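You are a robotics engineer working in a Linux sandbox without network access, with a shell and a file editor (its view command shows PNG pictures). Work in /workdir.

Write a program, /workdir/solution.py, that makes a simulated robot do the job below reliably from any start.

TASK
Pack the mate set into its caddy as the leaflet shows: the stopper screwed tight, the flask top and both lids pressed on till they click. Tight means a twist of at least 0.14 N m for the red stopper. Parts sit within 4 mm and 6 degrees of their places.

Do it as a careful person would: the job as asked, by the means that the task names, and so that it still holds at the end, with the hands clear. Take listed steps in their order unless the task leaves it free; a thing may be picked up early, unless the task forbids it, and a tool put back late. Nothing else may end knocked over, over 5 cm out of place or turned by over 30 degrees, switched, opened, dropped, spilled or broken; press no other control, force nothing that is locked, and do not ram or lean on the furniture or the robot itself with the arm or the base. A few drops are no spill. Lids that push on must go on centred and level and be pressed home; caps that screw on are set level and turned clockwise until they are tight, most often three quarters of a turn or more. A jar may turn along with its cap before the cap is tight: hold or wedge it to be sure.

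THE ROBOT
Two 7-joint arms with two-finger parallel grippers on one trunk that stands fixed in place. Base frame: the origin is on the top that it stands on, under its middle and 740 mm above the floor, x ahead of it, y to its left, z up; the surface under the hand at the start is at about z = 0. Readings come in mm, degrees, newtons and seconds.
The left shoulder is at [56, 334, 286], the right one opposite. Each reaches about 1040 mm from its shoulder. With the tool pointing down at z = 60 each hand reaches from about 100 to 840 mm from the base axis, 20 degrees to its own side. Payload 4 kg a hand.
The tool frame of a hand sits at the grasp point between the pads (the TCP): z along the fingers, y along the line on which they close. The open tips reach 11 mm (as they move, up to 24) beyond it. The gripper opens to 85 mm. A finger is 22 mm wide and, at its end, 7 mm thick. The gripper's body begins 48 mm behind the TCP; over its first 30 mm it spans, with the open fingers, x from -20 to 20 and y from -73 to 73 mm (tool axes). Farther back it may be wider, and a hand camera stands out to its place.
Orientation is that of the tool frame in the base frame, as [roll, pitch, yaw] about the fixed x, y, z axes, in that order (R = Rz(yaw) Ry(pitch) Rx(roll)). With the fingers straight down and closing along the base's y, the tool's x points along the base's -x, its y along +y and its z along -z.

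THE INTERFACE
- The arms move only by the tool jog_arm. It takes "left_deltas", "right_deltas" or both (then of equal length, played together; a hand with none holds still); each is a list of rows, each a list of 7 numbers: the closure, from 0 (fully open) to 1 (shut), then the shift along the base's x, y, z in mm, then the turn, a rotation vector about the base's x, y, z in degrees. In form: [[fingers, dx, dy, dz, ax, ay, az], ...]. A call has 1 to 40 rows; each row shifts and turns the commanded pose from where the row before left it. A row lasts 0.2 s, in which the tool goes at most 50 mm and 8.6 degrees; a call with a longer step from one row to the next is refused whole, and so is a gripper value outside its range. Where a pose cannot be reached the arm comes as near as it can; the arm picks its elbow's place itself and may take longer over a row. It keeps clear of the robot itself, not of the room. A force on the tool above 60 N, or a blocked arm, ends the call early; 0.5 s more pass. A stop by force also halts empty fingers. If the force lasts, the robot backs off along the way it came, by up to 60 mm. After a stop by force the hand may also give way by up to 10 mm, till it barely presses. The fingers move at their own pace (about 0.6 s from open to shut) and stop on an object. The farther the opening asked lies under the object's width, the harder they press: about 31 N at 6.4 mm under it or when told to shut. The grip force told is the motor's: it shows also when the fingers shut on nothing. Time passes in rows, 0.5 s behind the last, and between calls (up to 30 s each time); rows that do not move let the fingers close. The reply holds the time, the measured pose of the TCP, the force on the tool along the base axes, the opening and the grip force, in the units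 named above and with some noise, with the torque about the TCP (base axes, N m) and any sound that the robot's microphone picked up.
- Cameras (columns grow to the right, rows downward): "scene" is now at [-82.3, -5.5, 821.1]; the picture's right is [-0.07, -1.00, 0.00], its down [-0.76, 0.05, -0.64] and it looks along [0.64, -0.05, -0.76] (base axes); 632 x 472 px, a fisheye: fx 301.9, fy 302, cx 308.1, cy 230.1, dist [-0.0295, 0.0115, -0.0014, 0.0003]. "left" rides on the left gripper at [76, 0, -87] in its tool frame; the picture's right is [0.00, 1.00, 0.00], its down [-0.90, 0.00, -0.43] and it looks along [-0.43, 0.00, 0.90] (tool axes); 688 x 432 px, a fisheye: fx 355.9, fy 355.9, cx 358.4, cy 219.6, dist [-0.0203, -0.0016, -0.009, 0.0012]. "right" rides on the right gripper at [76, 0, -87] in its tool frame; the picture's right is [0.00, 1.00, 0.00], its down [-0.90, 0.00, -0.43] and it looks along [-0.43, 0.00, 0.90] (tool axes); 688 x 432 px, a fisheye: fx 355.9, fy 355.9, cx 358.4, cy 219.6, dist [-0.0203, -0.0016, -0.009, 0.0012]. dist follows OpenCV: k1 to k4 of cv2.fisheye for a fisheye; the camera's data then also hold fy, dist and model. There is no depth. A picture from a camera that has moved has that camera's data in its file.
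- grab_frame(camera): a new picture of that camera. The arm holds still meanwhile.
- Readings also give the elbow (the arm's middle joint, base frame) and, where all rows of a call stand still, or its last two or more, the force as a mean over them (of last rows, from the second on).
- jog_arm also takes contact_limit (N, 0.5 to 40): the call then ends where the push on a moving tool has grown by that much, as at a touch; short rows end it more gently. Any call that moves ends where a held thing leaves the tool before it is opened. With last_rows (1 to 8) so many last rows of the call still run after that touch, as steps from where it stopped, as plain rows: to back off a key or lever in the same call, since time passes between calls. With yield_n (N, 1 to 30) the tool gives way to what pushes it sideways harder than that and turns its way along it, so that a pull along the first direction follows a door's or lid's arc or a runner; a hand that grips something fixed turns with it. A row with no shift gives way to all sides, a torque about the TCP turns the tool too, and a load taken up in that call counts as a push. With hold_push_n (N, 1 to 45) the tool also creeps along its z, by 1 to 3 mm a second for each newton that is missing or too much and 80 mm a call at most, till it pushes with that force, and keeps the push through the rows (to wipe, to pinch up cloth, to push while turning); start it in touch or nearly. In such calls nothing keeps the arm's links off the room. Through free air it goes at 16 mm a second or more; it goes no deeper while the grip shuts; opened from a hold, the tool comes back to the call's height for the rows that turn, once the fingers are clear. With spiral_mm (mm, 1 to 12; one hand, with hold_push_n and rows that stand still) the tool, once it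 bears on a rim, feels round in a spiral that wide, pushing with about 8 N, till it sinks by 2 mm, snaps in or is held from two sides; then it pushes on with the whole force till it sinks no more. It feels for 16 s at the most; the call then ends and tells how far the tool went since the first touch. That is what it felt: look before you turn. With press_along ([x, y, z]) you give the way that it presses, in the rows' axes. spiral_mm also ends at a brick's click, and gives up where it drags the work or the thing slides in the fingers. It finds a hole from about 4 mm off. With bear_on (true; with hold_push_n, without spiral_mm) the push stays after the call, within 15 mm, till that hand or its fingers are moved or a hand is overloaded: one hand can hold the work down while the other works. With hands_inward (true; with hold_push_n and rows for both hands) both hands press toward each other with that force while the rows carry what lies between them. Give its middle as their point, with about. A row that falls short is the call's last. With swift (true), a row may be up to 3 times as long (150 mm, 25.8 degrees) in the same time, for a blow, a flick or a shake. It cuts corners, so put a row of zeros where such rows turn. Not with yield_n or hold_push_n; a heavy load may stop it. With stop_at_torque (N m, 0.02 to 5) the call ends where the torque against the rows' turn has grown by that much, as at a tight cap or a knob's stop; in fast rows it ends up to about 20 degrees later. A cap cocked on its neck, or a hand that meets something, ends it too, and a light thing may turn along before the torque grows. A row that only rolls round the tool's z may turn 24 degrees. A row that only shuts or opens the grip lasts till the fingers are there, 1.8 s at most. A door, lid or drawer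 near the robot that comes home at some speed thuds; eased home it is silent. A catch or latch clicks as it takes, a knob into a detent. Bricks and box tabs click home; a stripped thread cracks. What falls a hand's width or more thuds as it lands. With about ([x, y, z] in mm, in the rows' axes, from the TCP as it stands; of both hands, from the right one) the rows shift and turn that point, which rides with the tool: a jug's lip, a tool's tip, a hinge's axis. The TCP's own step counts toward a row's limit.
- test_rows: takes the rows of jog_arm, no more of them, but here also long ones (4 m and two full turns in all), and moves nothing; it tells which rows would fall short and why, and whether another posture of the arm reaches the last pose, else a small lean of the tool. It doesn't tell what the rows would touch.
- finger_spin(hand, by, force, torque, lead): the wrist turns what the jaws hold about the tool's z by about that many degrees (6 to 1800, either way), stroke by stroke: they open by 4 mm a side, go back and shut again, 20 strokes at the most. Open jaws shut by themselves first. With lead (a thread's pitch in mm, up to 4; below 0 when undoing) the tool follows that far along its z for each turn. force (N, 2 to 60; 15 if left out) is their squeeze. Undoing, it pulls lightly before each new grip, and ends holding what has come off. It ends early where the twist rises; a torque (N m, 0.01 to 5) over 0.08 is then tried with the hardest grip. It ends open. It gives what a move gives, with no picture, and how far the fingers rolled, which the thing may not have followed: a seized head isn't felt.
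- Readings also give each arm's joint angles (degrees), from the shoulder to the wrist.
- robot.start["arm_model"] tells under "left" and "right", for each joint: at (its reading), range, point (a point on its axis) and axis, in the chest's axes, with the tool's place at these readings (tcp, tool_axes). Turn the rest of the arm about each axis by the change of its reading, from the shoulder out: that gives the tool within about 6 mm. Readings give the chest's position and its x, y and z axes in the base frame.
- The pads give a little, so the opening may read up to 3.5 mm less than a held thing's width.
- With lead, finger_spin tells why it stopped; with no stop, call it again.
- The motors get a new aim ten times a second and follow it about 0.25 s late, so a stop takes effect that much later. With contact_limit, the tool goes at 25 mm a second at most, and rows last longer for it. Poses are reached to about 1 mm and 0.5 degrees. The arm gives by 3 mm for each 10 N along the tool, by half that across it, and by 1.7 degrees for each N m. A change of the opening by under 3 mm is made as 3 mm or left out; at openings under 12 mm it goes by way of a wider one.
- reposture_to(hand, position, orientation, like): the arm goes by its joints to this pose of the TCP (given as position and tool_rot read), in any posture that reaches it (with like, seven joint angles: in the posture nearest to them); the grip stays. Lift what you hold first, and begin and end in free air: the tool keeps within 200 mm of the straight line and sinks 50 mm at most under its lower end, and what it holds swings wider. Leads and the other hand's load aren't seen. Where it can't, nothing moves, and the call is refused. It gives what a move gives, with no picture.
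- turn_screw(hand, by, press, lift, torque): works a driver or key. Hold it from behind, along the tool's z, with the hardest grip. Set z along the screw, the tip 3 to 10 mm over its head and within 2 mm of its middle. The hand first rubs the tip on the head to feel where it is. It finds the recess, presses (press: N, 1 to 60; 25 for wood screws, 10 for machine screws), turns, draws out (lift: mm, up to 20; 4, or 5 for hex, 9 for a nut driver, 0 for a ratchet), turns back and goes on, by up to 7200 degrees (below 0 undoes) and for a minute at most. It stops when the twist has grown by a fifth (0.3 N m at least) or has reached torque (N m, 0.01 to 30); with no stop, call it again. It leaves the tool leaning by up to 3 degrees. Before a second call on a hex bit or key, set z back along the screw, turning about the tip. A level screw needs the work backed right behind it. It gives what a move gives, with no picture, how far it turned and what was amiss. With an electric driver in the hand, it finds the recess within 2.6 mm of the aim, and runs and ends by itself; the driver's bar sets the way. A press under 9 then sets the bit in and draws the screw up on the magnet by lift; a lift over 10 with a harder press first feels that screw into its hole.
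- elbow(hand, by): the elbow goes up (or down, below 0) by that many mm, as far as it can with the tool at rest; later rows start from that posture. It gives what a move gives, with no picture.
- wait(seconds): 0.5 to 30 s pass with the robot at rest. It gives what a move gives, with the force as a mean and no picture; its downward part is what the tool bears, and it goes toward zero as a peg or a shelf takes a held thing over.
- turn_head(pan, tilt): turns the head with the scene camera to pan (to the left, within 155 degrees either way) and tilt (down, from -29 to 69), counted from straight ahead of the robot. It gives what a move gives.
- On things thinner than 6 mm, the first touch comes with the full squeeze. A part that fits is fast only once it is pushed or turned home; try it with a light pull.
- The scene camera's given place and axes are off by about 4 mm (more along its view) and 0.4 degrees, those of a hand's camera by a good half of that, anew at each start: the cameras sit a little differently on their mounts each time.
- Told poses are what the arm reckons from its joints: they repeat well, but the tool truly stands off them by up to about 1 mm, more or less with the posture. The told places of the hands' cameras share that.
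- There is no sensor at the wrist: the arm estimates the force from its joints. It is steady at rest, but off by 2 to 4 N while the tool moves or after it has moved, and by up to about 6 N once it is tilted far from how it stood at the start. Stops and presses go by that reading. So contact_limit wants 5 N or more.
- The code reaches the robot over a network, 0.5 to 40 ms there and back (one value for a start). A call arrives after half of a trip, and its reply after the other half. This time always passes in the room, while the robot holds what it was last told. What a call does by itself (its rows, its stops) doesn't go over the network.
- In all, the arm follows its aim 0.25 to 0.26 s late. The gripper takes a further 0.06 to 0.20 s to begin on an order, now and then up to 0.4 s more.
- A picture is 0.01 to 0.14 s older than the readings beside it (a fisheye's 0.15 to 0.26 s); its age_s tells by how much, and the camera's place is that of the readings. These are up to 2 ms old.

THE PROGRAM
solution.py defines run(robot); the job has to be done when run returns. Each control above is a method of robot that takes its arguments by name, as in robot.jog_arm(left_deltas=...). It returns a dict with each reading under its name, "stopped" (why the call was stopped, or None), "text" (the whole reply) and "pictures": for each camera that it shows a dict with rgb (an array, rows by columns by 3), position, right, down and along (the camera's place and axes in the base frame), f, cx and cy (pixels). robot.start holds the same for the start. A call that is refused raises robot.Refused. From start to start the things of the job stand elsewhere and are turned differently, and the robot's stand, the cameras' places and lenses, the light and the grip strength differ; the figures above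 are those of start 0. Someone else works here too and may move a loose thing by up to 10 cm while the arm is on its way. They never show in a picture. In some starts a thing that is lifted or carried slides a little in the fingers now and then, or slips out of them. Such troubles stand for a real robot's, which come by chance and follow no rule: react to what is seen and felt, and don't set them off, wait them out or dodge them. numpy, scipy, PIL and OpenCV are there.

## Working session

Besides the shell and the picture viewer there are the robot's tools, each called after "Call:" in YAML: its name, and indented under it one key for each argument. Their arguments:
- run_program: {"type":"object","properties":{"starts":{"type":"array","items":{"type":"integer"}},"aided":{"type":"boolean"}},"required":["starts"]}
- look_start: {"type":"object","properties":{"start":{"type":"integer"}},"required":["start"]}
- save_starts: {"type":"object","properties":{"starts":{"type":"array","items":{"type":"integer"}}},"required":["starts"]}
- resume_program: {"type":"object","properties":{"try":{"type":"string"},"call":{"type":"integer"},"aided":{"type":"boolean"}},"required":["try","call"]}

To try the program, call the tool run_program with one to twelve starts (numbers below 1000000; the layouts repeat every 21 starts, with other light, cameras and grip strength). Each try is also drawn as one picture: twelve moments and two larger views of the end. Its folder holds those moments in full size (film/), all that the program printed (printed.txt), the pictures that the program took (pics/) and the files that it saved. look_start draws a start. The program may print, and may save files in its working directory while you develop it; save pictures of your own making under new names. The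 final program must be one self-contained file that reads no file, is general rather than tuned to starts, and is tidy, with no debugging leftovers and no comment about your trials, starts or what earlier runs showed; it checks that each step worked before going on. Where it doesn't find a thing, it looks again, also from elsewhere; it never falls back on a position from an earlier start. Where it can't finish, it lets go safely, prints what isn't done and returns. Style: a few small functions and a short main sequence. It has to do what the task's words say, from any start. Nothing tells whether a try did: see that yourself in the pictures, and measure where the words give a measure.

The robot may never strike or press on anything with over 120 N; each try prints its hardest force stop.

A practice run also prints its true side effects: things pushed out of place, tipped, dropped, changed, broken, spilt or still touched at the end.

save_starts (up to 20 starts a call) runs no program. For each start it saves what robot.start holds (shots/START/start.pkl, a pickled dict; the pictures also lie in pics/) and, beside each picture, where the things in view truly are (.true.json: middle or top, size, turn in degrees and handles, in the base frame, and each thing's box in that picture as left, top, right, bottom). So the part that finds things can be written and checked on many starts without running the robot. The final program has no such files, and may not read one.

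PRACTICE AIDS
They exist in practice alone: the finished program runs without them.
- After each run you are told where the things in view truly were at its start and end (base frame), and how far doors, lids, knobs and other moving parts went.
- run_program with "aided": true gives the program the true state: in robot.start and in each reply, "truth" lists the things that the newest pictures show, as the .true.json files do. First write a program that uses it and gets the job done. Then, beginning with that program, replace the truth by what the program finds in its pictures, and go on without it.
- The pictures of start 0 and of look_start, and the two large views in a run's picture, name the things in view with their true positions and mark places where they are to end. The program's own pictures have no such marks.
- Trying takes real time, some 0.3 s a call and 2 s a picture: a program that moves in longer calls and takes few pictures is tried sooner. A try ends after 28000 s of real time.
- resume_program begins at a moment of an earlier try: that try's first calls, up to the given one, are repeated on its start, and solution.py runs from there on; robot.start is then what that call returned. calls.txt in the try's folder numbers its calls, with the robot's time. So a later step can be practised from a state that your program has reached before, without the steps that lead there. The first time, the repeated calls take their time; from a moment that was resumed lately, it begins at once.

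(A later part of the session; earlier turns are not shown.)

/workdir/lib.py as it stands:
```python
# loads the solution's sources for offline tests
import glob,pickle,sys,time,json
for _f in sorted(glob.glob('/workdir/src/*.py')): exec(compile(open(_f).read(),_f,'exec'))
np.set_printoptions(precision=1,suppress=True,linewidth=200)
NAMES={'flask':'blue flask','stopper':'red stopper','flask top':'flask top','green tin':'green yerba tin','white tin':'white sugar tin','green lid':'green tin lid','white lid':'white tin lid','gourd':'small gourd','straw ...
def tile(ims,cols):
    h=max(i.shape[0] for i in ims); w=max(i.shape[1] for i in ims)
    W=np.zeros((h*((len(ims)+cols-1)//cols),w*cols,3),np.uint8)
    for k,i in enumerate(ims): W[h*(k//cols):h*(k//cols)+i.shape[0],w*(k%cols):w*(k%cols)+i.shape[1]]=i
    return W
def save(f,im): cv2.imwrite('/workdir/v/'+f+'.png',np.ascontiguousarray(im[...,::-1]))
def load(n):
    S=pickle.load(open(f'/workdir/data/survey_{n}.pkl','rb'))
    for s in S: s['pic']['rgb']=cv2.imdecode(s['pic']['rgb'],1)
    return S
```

```bash
cd /workdir; cat src/j_*.py; cat devwrap.py
```

```text
# ---------------------------------------------------------------- the steps

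TRIES, PRESS = 8, 49.0
ORDER = ("flask", "stopper", "flask top", "white tin", "green tin", "green lid", "white lid", "gourd", "straw", "brush")


def measure_grip(arm, view, grasped):
    """Finds the load between the fingers, as it was grasped unless it has clearly slid; gives the share met."""
    part = arm.load
    starts = [grasped] + [pose(-slid * view.tool[2, :3]) @ arm.grip for slid in range(0, min(45, int(part.height * 0.6)), 6)]
    starts += [turn(1, tilt) @ arm.grip for tilt in (-16, -8, 8, 16)]
    gives = [(1.5, 0.4, 1, 0.4, 2, 0)] + [(3, 0.5, 5, 0.5, 6, 0)] * (len(starts) - 1)
    fits = [fit(part, view.tool @ start, [view], give, arm.cell.solids(), view.tool) for start, give in zip(starts, gives)]
    best = np.argmax([share + 0.05 * (number == 0) for number, (_, share, _) in enumerate(fits)])
    arm.grip = np.linalg.inv(view.tool) @ fits[best][0]
    return fits[best][1]


def reach_for(arm, part, grasp, views, keep_off=()):
    """Shuts the fingers on a part, after a last look at it."""
    cell = arm.cell
    arm.fingers(min(OPEN, grasp.width + 18))
    paths, costs = pick_paths(arm, part, grasp, arm.obstacles(part) + list(keep_off))
    tool = np.linalg.inv(part.place) @ paths[arm.go(paths, costs, keep_off), 1]
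    views = [*views, arm.look()]
    if part.packed:
        measure_caddy(cell, views)
    give = (1, 1, 0.7, 0.7, 0.7, 0) if part.packed else (3, 3, 3, 5, 5, 5)
    place, share, _ = fit(part, part.place, views, give, cell.solids(part))
    if share < PRESENT:
        raise Setback(f"the {part.name} isn't where it was")
    cell.settle(part, place)
    arm.slide(backed(place @ tool, 50))
    arm.slide(place @ tool, 8, contact_limit=12)
    if norm((arm.at - place @ tool)[:3, 3]) > 5:
        raise Setback(f"the hand met something on its way to the {part.name}")
    arm.fingers(0)
    if abs(arm.read("width") - grasp.width) > 4:
        raise Setback(f"the fingers didn't close on the {part.name}")


def pick(arm, part, grasp, views):
    arm.cell.tried[arm, grasp.kind] += 1
    reach_for(arm, part, grasp, views)
    grip = np.linalg.inv(arm.at) @ part.place
    touch = np.linalg.inv(grasp.tool)[:3, 3] @ grip[:3, 2]
    squared = upright(grip[:3, 3] - touch * grip[:3, 2], grip[:3, 2] * (1, 0, 1)) @ pose(UP * touch)
    squared[1, 3] = 0
    arm.load, arm.grip, arm.gripped, part.packed = part, squared, arm.read("width"), False
    arm.cell.snapped, arm.cell.screwed = False, 0.0
    arm.slide(shifted(arm.at, UP * 50), 12)
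    measure_grip(arm, arm.look(), arm.grip)


def over(arm, seat, gap):
    """The tool's pose, turned as little as may be, with which the load hangs so far over a seat."""
    tools = shifted(seat.place, UP * (seat.entry + gap)) @ turn(2, np.arange(0, 360, 0.5)) @ np.linalg.inv(arm.grip)
    return tools[np.argmax((tools[:, :3, :3] * arm.at[:3, :3]).sum((1, 2)))]


def line_up(arm):
    """Brings the load just over its seat, looking at both on the way down."""
    cell, part, views, grasped = arm.cell, arm.load, [], arm.grip
    for gap in (35, 8):
        arm.slide(over(arm, seat_of(cell, part), gap), 15)
        views.append(arm.look())
        if measure_grip(arm, views[-1], grasped) < PRESENT:
            raise Setback(f"the {part.name} has shifted in the fingers")
        measure_caddy(cell, views, seat_of(cell, part).host, part.solids(views[-1].tool @ arm.grip))
    arm.slide(over(arm, seat_of(cell, part), 3), 15)


def lower(arm, seat):
    """Lets the load down into its seat, feeling round for the way in if it lands on the rim; True if it is in."""
    def short():
        return (arm.at @ arm.grip)[2, 3] - seat.place[2, 3]

    allowed = min(seat.entry - 1, 5 + 5 * (seat.host is arm.cell.caddy))
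    arm.feel(-UP * (short() + 8))
    if short() > allowed:
        measure_grip(arm, arm.look(), arm.grip)
    if short() > allowed:
        arm.jog([np.zeros(6)] * 3, hold_push_n=10, spiral_mm=5, press_along=[0, 0, -1])
        arm.feel(-UP * (short() + 4))
    return short() <= allowed


def let_go(arm):
    part, arm.load = arm.load, None
    if part:
        part.place = arm.at @ arm.grip
    arm.fingers(min(OPEN, arm.read("width") + 12))
    arm.slide(backed(arm.at, 75), 15)


def carry(arm, seat):
    arm.other.park()
    arm.go(*put_paths(arm, arm.load, arm.grip, arm.gripped, seat, arm.obstacles()))


def set_aside(arm):
    """Sets the load down in the handiest spare place on the bare table."""
    part, solids = arm.load, arm.obstacles()
    options = [(detour + least_cost(arm, *put_paths(arm, part, arm.grip, arm.gripped, seat, solids), solids), seat)
               for seats, detour in zip(spare_seats(arm.cell, part), DETOURS) for seat in seats]
    if not options:
        raise Setback(f"there is no room to set the {part.name} down")
    seat = min(options, key=lambda option: option[0])[1]
    carry(arm, seat)
    measure_grip(arm, arm.look(), arm.grip)
    arm.slide(over(arm, seat, 20), 15)
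    arm.feel(-UP * 35, 6)
    let_go(arm)


def insert(arm):
    """Puts the load into its own seat, and sees that it sits there."""
    cell, part = arm.cell, arm.load
    arm.chances -= 1
    carry(arm, seat_of(cell, part))
    line_up(arm)
    if not lower(arm, seat_of(cell, part)):
        raise Setback(f"the {part.name} doesn't go in")
    let_go(arm)
    if not sits(cell, part, [arm.look()]):
        raise Setback(f"the {part.name} doesn't seem to sit right")


def put(arm):
    """Puts the load into its seat while there is a chance of that, else aside."""
    if arm.chances:
        insert(arm)
    else:
        set_aside(arm)


def move(cell, part):
    """Takes a part a step nearer to its seat, with the arm that suits best."""
    choice, seen = plan_move(cell, part, cell.arms), {}
    arm = choice[0] if choice else min(cell.arms, key=lambda arm: norm(arm.shoulder - part.middle))
    while arm not in seen:
        cell.tried[arm, part] += 1
        seen[arm] = inspect(arm, part)
        if part.packed:
            return
        choice = plan_move(cell, part, [arm] if len(seen) > 1 else cell.arms, arm)
        if not choice:
            raise Setback(f"no grasp brings the {part.name} to its place")
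        arm, grasp, seat = choice
    arm.chances = 3 if seat.host else 0
    pick(arm, part, grasp, seen[arm])
    put(arm)


def top_paths(arm, part, width, depth, leans, solids):
    """Paths down on to a part's top, for finger tips that go so deep, and their costs."""
    heading, lean, roll = grid(range(0, 360, 30), leans, range(0, 360, 30))
    wanted = (lean > 0) | (heading == 0)
    tools = pose(apply(part.place, [UP * part.height])[0]) @ approach(heading, lean, roll, tip_reach(width) - depth)[wanted]
    paths = np.stack([shifted(tools, UP * 60), tools], 1)
    return paths, room_cost(arm.hand_room(paths, hand_balls(width), solids).min(1)) + lean[wanted] / 10


def press(cell, part):
    """Presses a cap home with the shut fingers, till it clicks."""
    def paths_for(arm):
        return top_paths(arm, part, 0, 0, (0, 10, 20), cell.solids(part, seat_of(cell, part).host) + POLE)

    arm = min(cell.arms, key=lambda arm: least_cost(arm, *paths_for(arm), cell.solids() + POLE) - 2 * (arm is cell.last))
    arm.other.park()
    arm.fingers(0)
    paths, costs = paths_for(arm)
    arm.slide(shifted(paths[arm.go(paths, costs), 1], UP * 8))
    free, push = arm.read("wrist_force")[2], 0.0
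    arm.feel(-UP * 16)
    for _ in range(14):
        if cell.snapped or push > PRESS:
            break
        arm.jog([(0, 0, -min(4, (PRESS + 5 - push) * 0.4), 0, 0, 0)] + [np.zeros(6)] * 3)
        push = arm.read("wrist_force")[2] - free
    arm.slide(shifted(arm.at, UP * 75))
    cell.tried["press", part] += push > PRESS
    if not cell.snapped and cell.tried["press", part] < 3:
        part.packed = False
        raise Setback(f"the {part.name} didn't click")


def plan_screwing(cell):
    """Which arm turns the stopper, the room that it takes, and the grasp by which the other holds the flask."""
    flask, stopper = cell.parts["flask"], cell.parts["stopper"]
    best, least = None, np.inf
    for turner in cell.arms:
        solids = cell.solids(flask, stopper) + POLE
        paths, costs = top_paths(turner, stopper, 44, 13, (0,), solids)
        joints, effort = turner.postures(paths, solids)
        way = np.argmin(costs + effort + np.abs(joints[:, 1, 6]) / 200)
        if not np.isfinite(effort[way]):
            continue
        busy = turner.solids(joints[way, 1]) + [rod(*apply(paths[way, 1], [(0, 0, -45), (0, 0, -180)]), 100)]
        for grasp in grasps(flask, (55, 65, 75, 88)):
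            holding = pick_paths(turner.other, flask, grasp, solids + busy)
            cost = effort[way] + least_cost(turner.other, *holding, solids + busy) + cell.tried[turner.other, grasp.kind]
            best, least = ((turner, busy, grasp), cost) if cost < least else (best, least)
    return best


def tighten(arm):
    """Turns the stopper till it is tight; backs it out again if it jams too soon."""
    cell = arm.cell
    arm.fingers(0)
    for _ in range(4):
        reply = arm.do("finger_spin", hand=arm.side, by=1300, force=25, torque=0.3, lead=4)
        cell.screwed += abs(reply["fingers rolled"])
        if "torque asked" in str(reply["stopped"]):
            if cell.screwed > 500:
                return True
            arm.do("finger_spin", hand=arm.side, by=-cell.screwed - 30, force=40, lead=-4)
            cell.screwed = 0.0
            break
    return False


def screw(cell):
    """Holds the flask with one hand and screws the stopper tight with the other."""
    flask, stopper = cell.parts["flask"], cell.parts["stopper"]
    choice = plan_screwing(cell)
    if not choice:
        raise Setback("the flask can't be held while the stopper is turned")
    turner, busy, grasp = choice
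    cell.tried[turner.other, grasp.kind] += 1
    turner.park()
    reach_for(turner.other, flask, grasp, [], busy)
    turner.fingers(60)
    paths, costs = top_paths(turner, stopper, 35, 13, (0,), turner.obstacles(stopper))
    tool, before = paths[turner.go(paths, costs), 1], stopper.middle
    stopper.place, share, _ = fit(stopper, stopper.place, [turner.look()], (3, 3, 0.7, 1, 1, 0), cell.solids(stopper))
    if share < PRESENT:
        stopper.packed = False
        raise Setback("the stopper isn't on the flask")
    turner.slide(shifted(tool, stopper.middle - before), 10, contact_limit=12)
    stopper.packed = tighten(turner)
    let_go(turner)
    turner.park()
    let_go(turner.other)
    if not stopper.packed:
        raise Setback("the stopper didn't get tight")
    stopper.place = flask.place @ pose(UP * 152)


def recover(cell):
    """Draws the hands back after a setback, and looks for what is lost."""
    for arm in cell.arms:
        if arm.load:
            arm.slide(shifted(arm.at, UP * min(50, shortfall(arm.load.lowest(arm.at @ arm.grip), 230))), 12)
        elif arm.room(arm.joints) < TRAVEL_MARGIN:
            let_go(arm)
    for thing in (cell.caddy, *cell.parts.values()):
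        if thing.lost:
            find_again(cell, thing)


def pack(cell, part):
    """Brings a part to its seat and makes it fast there."""
    for arm in cell.arms:
        if arm.load:
            put(arm)
    for _ in range(4):
        if not part.packed:
            move(cell, part)
    if not part.packed:
        raise Setback(f"the {part.name} gets no nearer to its place")
    if part.name == "stopper":
        screw(cell)
    elif part.name in FIT_INTO:
        press(cell, part)


def persist(cell, step, *arguments):
    """Does a step, afresh after each setback; False if it never works."""
    for _ in range(TRIES):
        try:
            step(*arguments)
            return True
        except (Setback, cell.robot.Refused) as setback:
            print("Setback:", setback)
            with suppress(Setback, cell.robot.Refused):
                recover(cell)
    return False


def retire(arm):
    """Lets go of any load where it can't fall, and takes the hand out of the way."""
    if arm.load and not persist(arm.cell, set_aside, arm) and arm.load:
        arm.feel(-UP * 150)
        arm.feel(-UP * 150)
        let_go(arm)
    arm.park()


def run(robot):
    cell, order = Cell(robot), list(ORDER)
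    ready = persist(cell, survey, cell) and all(persist(cell, calibrate, arm) for arm in cell.arms)
    while ready and order and persist(cell, pack, cell, cell.parts[order[0]]):
        order.pop(0)
    for arm in cell.arms:
        with suppress(Setback, robot.Refused):
            retire(arm)
    print("Not done: " + ", ".join(order) if order else "The mate set is packed.")


# ======== development wrapper (not part of the program)
import pickle, sys, time, traceback
np.set_printoptions(precision=1, suppress=True, linewidth=220)
_N={'flask':'blue flask','stopper':'red stopper','flask top':'flask top','green tin':'green yerba tin','white tin':'white sugar tin','green lid':'green tin lid','white lid':'white tin lid','gourd':'small gourd','straw':'metal straw','brush':'straw brush','caddy':'mate caddy','leaflet':'mate set leaflet'}
_S=dict(truth={},clock=0,calls=[],f=None,n=0,pics=0,cell=None,cpu=0.0)
def _log(*a):
    if _S['f']: print(f"{_S['n']:4d} {_S['clock']:6.1f}",*a,file=_S['f'],flush=True)
def _stack():
    f=sys._getframe(2); o=[]
    while f:
        if f.f_code.co_name not in('do','jog','call','persist','run','_run','wrapped','<module>','<genexpr>','<listcomp>','<lambda>'): o.append(f.f_code.co_name)
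        if f.f_code.co_name=='_run': break
        f=f.f_back
    return '>'.join(o[::-1][-4:])
class _Spy:
    def __init__(s,robot): s.robot,s.start,s.Refused=robot,robot.start,robot.Refused
    def __getattr__(s,name):
        def call(**kw):
            _S['n']+=1
            if _S['clock']>1900: raise RuntimeError('too long')
            try: r=getattr(s.robot,name)(**kw)
            except s.Refused as e:
                _S['calls'].append((name,kw,str(e))); _log(name,_stack(),'REFUSED',str(e)[:300]); raise
            keep={k:v for k,v in r.items() if k!='pictures'}
            keep['pictures']={k:dict(p,rgb=_S['pics']+i) for i,(k,p) in enumerate((r.get('pictures') or {}).items())}; _S['pics']+=len(keep['pictures'])
            _S['calls'].append((name,kw,keep)); _S['clock']=r.get('clock',_S['clock'])
            if r.get('pictures'): _S['truth'].update({t['name']:t for t in r.get('truth') or []})
            side=kw.get('hand') or ('left' if 'left_deltas' in kw else 'right' if 'right_deltas' in kw else None)
            t=f"{side[0]} p{np.array(r[side+'_position'])} F{np.array(r[side+'_wrist_force'])} w{r[side+'_width']}" if side else kw.get('camera','')
            if name=='reposture_to': t+=f" q{np.round(r[side+'_joint angles']).astype(int)}"
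            _log(name[:6],_stack(),t,*(['STOP',str(r['stopped'])[:260]] if r.get('stopped') else []),*(['HEARD',r['heard']] if r.get('heard') else []))
            if name=='finger_spin' or 'spiral_mm' in kw: _log('TEXT',r['text'][:200],'...',r['text'][-500:].replace('\n',' '))
            return r
        return call
def _vs(thing,place):
    t=_S['truth'].get(_N[thing.name]); m=apply(place,[UP*thing.height/2])[0]; s=f"{m} T{angle(place[:3,2],UP):.0f}"
    return s+(f" err{m-t['centre']} t{t['tilt']}" if t else '')
_O={}
def _wrap(name,tell):
    inner=_O[name]=globals()[name]
    def wrapped(*a,**k):
        t0=time.process_time(); r=inner(*a,**k); s=tell(r,*a,**k)
        if s: _log(f'  {name}',s,f'({time.process_time()-t0:.1f}s)')
        return r
    globals()[name]=wrapped
def _caller(): return sys._getframe(3).f_code.co_name
_wrap('fit',lambda r,th,p,v,*a,**k: None if _caller() in('identify','measure_grip','measured') else f"{th.name} v{len(v)} share {r[1]:.2f} {_vs(th,r[0])}"+(f" mount {r[2][:3,3]} {Rotation.from_matrix(r[2][:3,:3]).as_rotvec(degrees=True).round(2).tolist()}" if k.get('mount_give') else ''))
_wrap('search',lambda r,th,v,*a: f"{th.name} v{len(v)} {np.round(r[1],2).tolist()} {_vs(th,r[0][0])}")
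_wrap('identify',lambda r,c,th,v,**k: f"{th.name} {_vs(th,th.place)} share {_O['fit'](th,th.place,v,(1,1,1,1,1,1),c.solids(th),**k)[1]:.2f} like {score(th,th.place[None],v,relief(c.things(th)))[0]:.2f}"+(f" mount {r[:3,3]} {Rotation.from_matrix(r[:3,:3]).as_rotvec(degrees=True).round(2).tolist()}" if k else ''))
_wrap('sits',lambda r,c,th,v: f"{th.name} {r} like {evidence(th,th.place[None],v)[0]:.2f} off {(np.linalg.inv(seat_of(c,th).place)@th.place)[:3,3]}" if hasattr(v[0],'free') else None)
def _world(r,c):
    if 'logname' not in _S: pickle.dump(dict(bare=c.bare,table=c.table.place,clutter=[(s.place,s.half) for s in c.clutter+c.cloth.solids()],cloth=c.cloth.low,places={t.name:t.place for t in c.things()}),open('world.pkl','wb'))
    return ' '.join(f"clutter {s.place[:2,3]} {s.half}" for s in c.clutter+c.cloth.solids())+f" table {c.table.place[:2,3]}"
_wrap('survey',_world)
_wrap('measure_grip',lambda r,arm,v,g: f"{arm.load.name} share {r:.2f} grip {arm.grip[:3,3]} was {g[:3,3]} tilted {angle(arm.grip[:3,2],g[:3,2]):.1f} {_vs(arm.load,v.tool@arm.grip)}")
_wrap('plan_move',lambda r,c,p,*a: f"{p.name} "+(f"{r[0].side} {r[1].kind[1:]} h{r[1].tool[2,3]:.0f} cost {r[1].cost:.1f} {'SPARE '+str(r[2].place[:3,3]) if r[2].host is None else ''}" if r else 'NONE'))
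_wrap('plan_screwing',lambda r,c: f"turner {r[0].side} {r[2].kind[1:]} h{r[2].tool[2,3]:.0f}" if r else 'NONE')
def _setback(self,*a): Exception.__init__(self,*a); _log('SETBACK',*a)
Setback.__init__=_setback
_run0=run
TRIES=5
def _run(robot):
    _S['f']=open(_S.get('logname','log.txt'),'w'); t0=time.time()
    import threading, os
    def bark():
        _log('WATCHDOG'); print('WATCHDOG',flush=True); pickle.dump((start,_S['calls']),open('calls.pkl','wb')); os._exit(3)
    dog=threading.Timer(6000,bark); dog.daemon=True; dog.start(); cv2.setNumThreads(1)
    try:
        import ctypes
            for n in ('openblas_set_num_threads','openblas_set_num_threads64_','scipy_openblas_set_num_threads64_'):
                with suppress(AttributeError): getattr(ctypes.CDLL(l),n)(1)
    except Exception: pass
    start={k:v for k,v in robot.start.items() if k!='pictures'}
    try: _run0(_Spy(robot))
    except Exception: _log(traceback.format_exc()); print(traceback.format_exc()[-700:])
    finally:
        if 'logname' not in _S: pickle.dump((start,_S['calls']),open('calls.pkl','wb'))
        print(f"clock {_S['clock']:.0f} real {time.time()-t0:.0f} cpu {time.process_time():.0f} calls {_S['n']} pics {_S['pics']} MB {__import__('resource').getrusage(0).ru_maxrss//1024}"); dog.cancel()
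run=_run
```

```bash
cd /workdir; cat sim.py; cat ed.py; cat par.sh; cat keep.sh; ls data keep runs | head -80; df -h /workdir | tail -1
```

```text
# kinematic dry run of the whole program on saved worlds, with perfect sight: finds crashes and planning dead ends
import sys,os
exec(open('/workdir/lib.py').read())
class Refused(Exception): pass
class Sim:
    Refused=Refused
    def __init__(s,n):
        s.start=pickle.load(open(f'/workdir/shots/{n}/start.pkl','rb')); s.r={k:v for k,v in s.start.items() if k not in('pictures','truth')}; s.r['stopped']=None; s.r['text']=''
        s.L={k:Linkage(s.start,k) for k in('left','right')}; s.hold={}; s.short=0
    def tool(s,h): return pose(s.r[h+'_position'],Rotation.from_euler('xyz',s.r[h+'_tool_rot'],degrees=True).as_matrix())
    def set(s,h,t,q): s.r.update({h+'_position':t[:3,3].tolist(),h+'_tool_rot':Rotation.from_matrix(t[:3,:3]).as_euler('xyz',degrees=True).tolist(),h+'_joint angles':list(q)})
    def out(s,dt,**k): s.r['clock']+=dt; return dict(s.r,**k)
    def reposture_to(s,hand,position,orientation,like):
        d=np.abs(np.array(like)-s.r[hand+'_joint angles']).max(); s.set(hand,pose(position,Rotation.from_euler('xyz',orientation,degrees=True).as_matrix()),like); return s.out(1+d/18)
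    def jog_arm(s,left_deltas=None,right_deltas=None,**k):
        h='left' if left_deltas else 'right'; rows=np.array(left_deltas or right_deltas); t=s.tool(h); q=np.array(s.r[h+'_joint angles'])
        assert len(rows)<=40 and norm(rows[:,1:4]).max()<=50 and norm(rows[:,4:]).max()<=8.6
        t=pose(t[:3,3]+rows[:,1:4].sum(0),Rotation.from_rotvec(rows[:,4:].sum(0),degrees=True).as_matrix()@t[:3,:3])
        if sys._getframe(1).f_code.co_name=='call' and 'contact_limit' in k and k['contact_limit']!=12: t=shifted(t,UP*(15 if k['contact_limit']==6 else 8))
        q2=s.L[h].solve(t,q[2])
        if s.L[h].slack(q2)<0 or np.abs(q2-q).max()>100: _log('OUT OF REACH',q,q2); s.short+=1; q2=q
        s.set(h,t,q2); s.r[h+'_width']=max(85*(1-rows[-1,0]),s.hold.get(h,0) if rows[-1,0]==1 else 0)
        if rows[-1,0]<1: s.hold.pop(h,0)
        return s.out(.5+.2*len(rows),heard='snap' if 'press' in _stack2() else None)
    def wait(s,seconds): return s.out(1)
    def turn_head(s,**k): return s.out(1)
    def finger_spin(s,hand,**k): s.r[hand+'_width']=44; return s.out(90,stopped='torque asked',**{'fingers rolled':890})
    def grab_frame(s,camera):
        p=dict(s.start['pictures'][camera])
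        if camera!='scene': c=s.tool(camera)@CAMERA; p.update(position=c[:3,3],right=c[:3,0],down=c[:3,1],along=c[:3,2])
        else: p.update(position=np.array([-90.4,0,810.8]),right=np.array([0,-1.,0]),down=np.array([-.847,0,-.5316]),along=np.array([.5316,0,-.847]))
        return dict(pictures={camera:p},stopped=None)
def _stack2():
    f=sys._getframe(); o=[]
    while f: o.append(f.f_code.co_name); f=f.f_back
    return o
W={}
def search(th,v,region,known): return W['places'][th.name][None],np.array([.7])
def fit(th,place,v,give,solids=(),frame=None,mount_give=0.0): return place,.9,np.eye(4)
def evidence(th,places,v): return np.full(len(places),.7)
def identify(c,th,v,mount_give=0):
    for x in v: x.mask([])
    return np.eye(4)
def find_table(v): return Solid(W['table'],TABLE)
def find_cloth(*a): return Cloth()
def find_stand(c): return [Solid(p,h) for p,h in W['clutter']]
def paint_plan(*a): return (W['bare']>0)*1.0
Balance.gains=lambda *a:np.ones(3)
View.maps=property(lambda v:np.zeros((17,*v.rgb.shape[:2]),np.uint8))
_rf=reach_for
def reach_for(arm,part,grasp,*a):
    f=arm.fingers
    def g(w):
        if w==0: sim.hold[arm.side]=grasp.width
        return f(w)
    arm.fingers=g
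    try: return _rf(arm,part,grasp,*a)
    finally: del arm.fingers
_fl=Arm.flaws; _ro=Arm.route; CH=[]
def flaws(*a): CH[-1]+=1; return _fl(*a)
def route(*a):
    CH.append(0); t=time.process_time(); r=_ro(*a)
    if r is None or CH[-1]>300: _log('ROUTE',r is not None,CH[-1],f'{time.process_time()-t:.1f}s',a[0].joints,a[1])
    return r
Arm.flaws,Arm.route=flaws,route
exec(open('devwrap.py').read())
if __name__=='__main__':
    os.makedirs('runs/sim',exist_ok=True)
    for n in map(int,sys.argv[1:]):
        W.update(pickle.load(open(f'data/world_{n}.pkl','rb'))); sim=Sim(n); os.makedirs(f'runs/sim{n}',exist_ok=True)
        _S.update(logname=f'runs/sim{n}/log.txt',n=0,pics=0,calls=[],clock=0); print('==',n); run(sim); print('short',sim.short,flush=True) if sim.short else 0
def sub(f,a,b):
    f=f if '.' in f else __import__('glob').glob(f'/workdir/src/{f}_*.py')[0]
    s=open(f).read(); assert s.count(a)==1,(f,a,s.count(a)); open(f,'w').write(s.replace(a,b))
def redo(f,name,new):
    """replaces a whole function or method"""
    import re
    f=__import__('glob').glob(f'/workdir/src/{f}_*.py')[0]; L=open(f).read().split('\n')
    hit=[i for i,l in enumerate(L) if re.match(rf' *(def|class) {name}\b',l)]; assert len(hit)==1,(name,hit)
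    i=hit[0]; ind=len(L[i])-len(L[i].lstrip()); j=i+1
    while j<len(L) and (not L[j].strip() or len(L[j])-len(L[j].lstrip())>ind): j+=1
    while not L[j-1].strip(): j-=1
    if new.strip(): L[i:j]=new.strip('\n').split('\n')
    else: L[i:j+2-(ind>0)]=[]
    open(f,'w').write('\n'.join(L))
#!/bin/bash
# par.sh script "args1" "args2"
export OMP_NUM_THREADS=1 OPENBLAS_NUM_THREADS=1 OPENCV_FOR_THREADS_NUM=1
python3 $1 $2 > /tmp/a 2>&1 & python3 $1 $3 > /tmp/b 2>&1; wait; cat /tmp/a /tmp/b
#!/bin/bash
# keeps the pictures of a batch out of runs/ (they vanish there at a restart)
for d in runs/$1_start*; do n=$(basename $d); mkdir -p keep/$n; cp -l $d/pics/*.png keep/$n/ 2>/dev/null; done
data:
col.pkl
e15.pkl
e16.pkl
e16b.pkl
e8.pkl
geo4.pkl
routes_0.pkl
routes_3.pkl
survey_0.pkl
survey_1.pkl
survey_10.pkl
survey_11.pkl
survey_12.pkl
survey_13.pkl
survey_14.pkl
survey_15.pkl
survey_2.pkl
survey_3.pkl
survey_4.pkl
survey_5.pkl
survey_6.pkl
survey_7.pkl
survey_8.pkl
survey_9.pkl
world_0.pkl
world_1.pkl
world_10.pkl
world_11.pkl
world_12.pkl
world_13.pkl
world_14.pkl
world_15.pkl
world_2.pkl
world_3.pkl
world_4.pkl
world_5.pkl
world_6.pkl
world_7.pkl
world_8.pkl
world_9.pkl

keep:
020_start0
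020_start1
020_start13
020_start15
020_start2
020_start3
020_start4
020_start9
025_start10
025_start11
025_start12
025_start14
025_start16
025_start17
025_start18
025_start19
025_start5
025_start6
025_start7
025_start8

runs:
002_start0
003_start0
004_start0
005_start9
007_start4
008_start4
009_start4
010_start4
011_start4
012_start4
013_start4
014_start4
015_start4
016_start4
017_start1
/dev/vda        252G  3.3G   78G   4% /
```

```bash
cd /workdir; cat > t_far.py <<'E'
import json,glob,numpy as np,pickle
for n in range(20):
    T={}
    for f in glob.glob(f'shots/{n}/pics/*.true.json'):
        d=json.load(open(f))
        for t in (d if isinstance(d,list) else d.get('things',d)): T[t['name']]=t
    o=[]
    for k,t in T.items():
        if 'centre' not in t: continue
        c=np.array(t['centre']); D=min(np.hypot(c[0]-56,c[1]-s*334) for s in(1,-1))
        if D>760: o.append(f"{k} {D:.0f} t{t.get('tilt')}")
    print(n,'; '.join(o))
E
python t_far.py; cat fake.py | head -120
```

```text
0 white sugar tin 783 t90; green tin lid 807 t0
1 
2 blue flask 772 t0; flask top 897 t10
3 
4 
5 
6 
7 
8 
9 blue flask 882 t0; red stopper 793 t0
10 blue flask 914 t90; red stopper 833 t0
11 white sugar tin 766 t90
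12 
13 green tin lid 799 t0
14 
15 
16 green tin lid 761 t0
17 blue flask 885 t0; flask top 936 t9
18 green tin lid 827 t13
19 blue flask 859 t90; red stopper 861 t93
# kinematic stand-in for the robot: checks planning offline
import pickle, numpy as np
from scipy.spatial.transform import Rotation
class Refused(Exception): pass
class Fake:
    Refused=Refused
    def __init__(s,n,g):
        s.start=s.r=pickle.load(open(f'/workdir/shots/{n}/start.pkl','rb')); s.g=g; s.calls=0
    def reposture_to(s,hand,position,orientation,like):
        s.calls+=1; s.r[hand+'_position']=position; s.r[hand+'_tool_rot']=orientation; s.r[hand+'_joint angles']=like; return s.r
    def width(s,hand,w): s.r[hand+'_width']=min(85,w)
    def jump(s,arm,tool):
        q=arm.solve(tool,arm.joints[2],np.sign(arm.joints[5])); s.calls-=1
        s.reposture_to(arm.side,tool[:3,3],Rotation.from_matrix(tool[:3,:3]).as_euler('xyz',degrees=True),q)
    def wait(s,**k): return s.r
```

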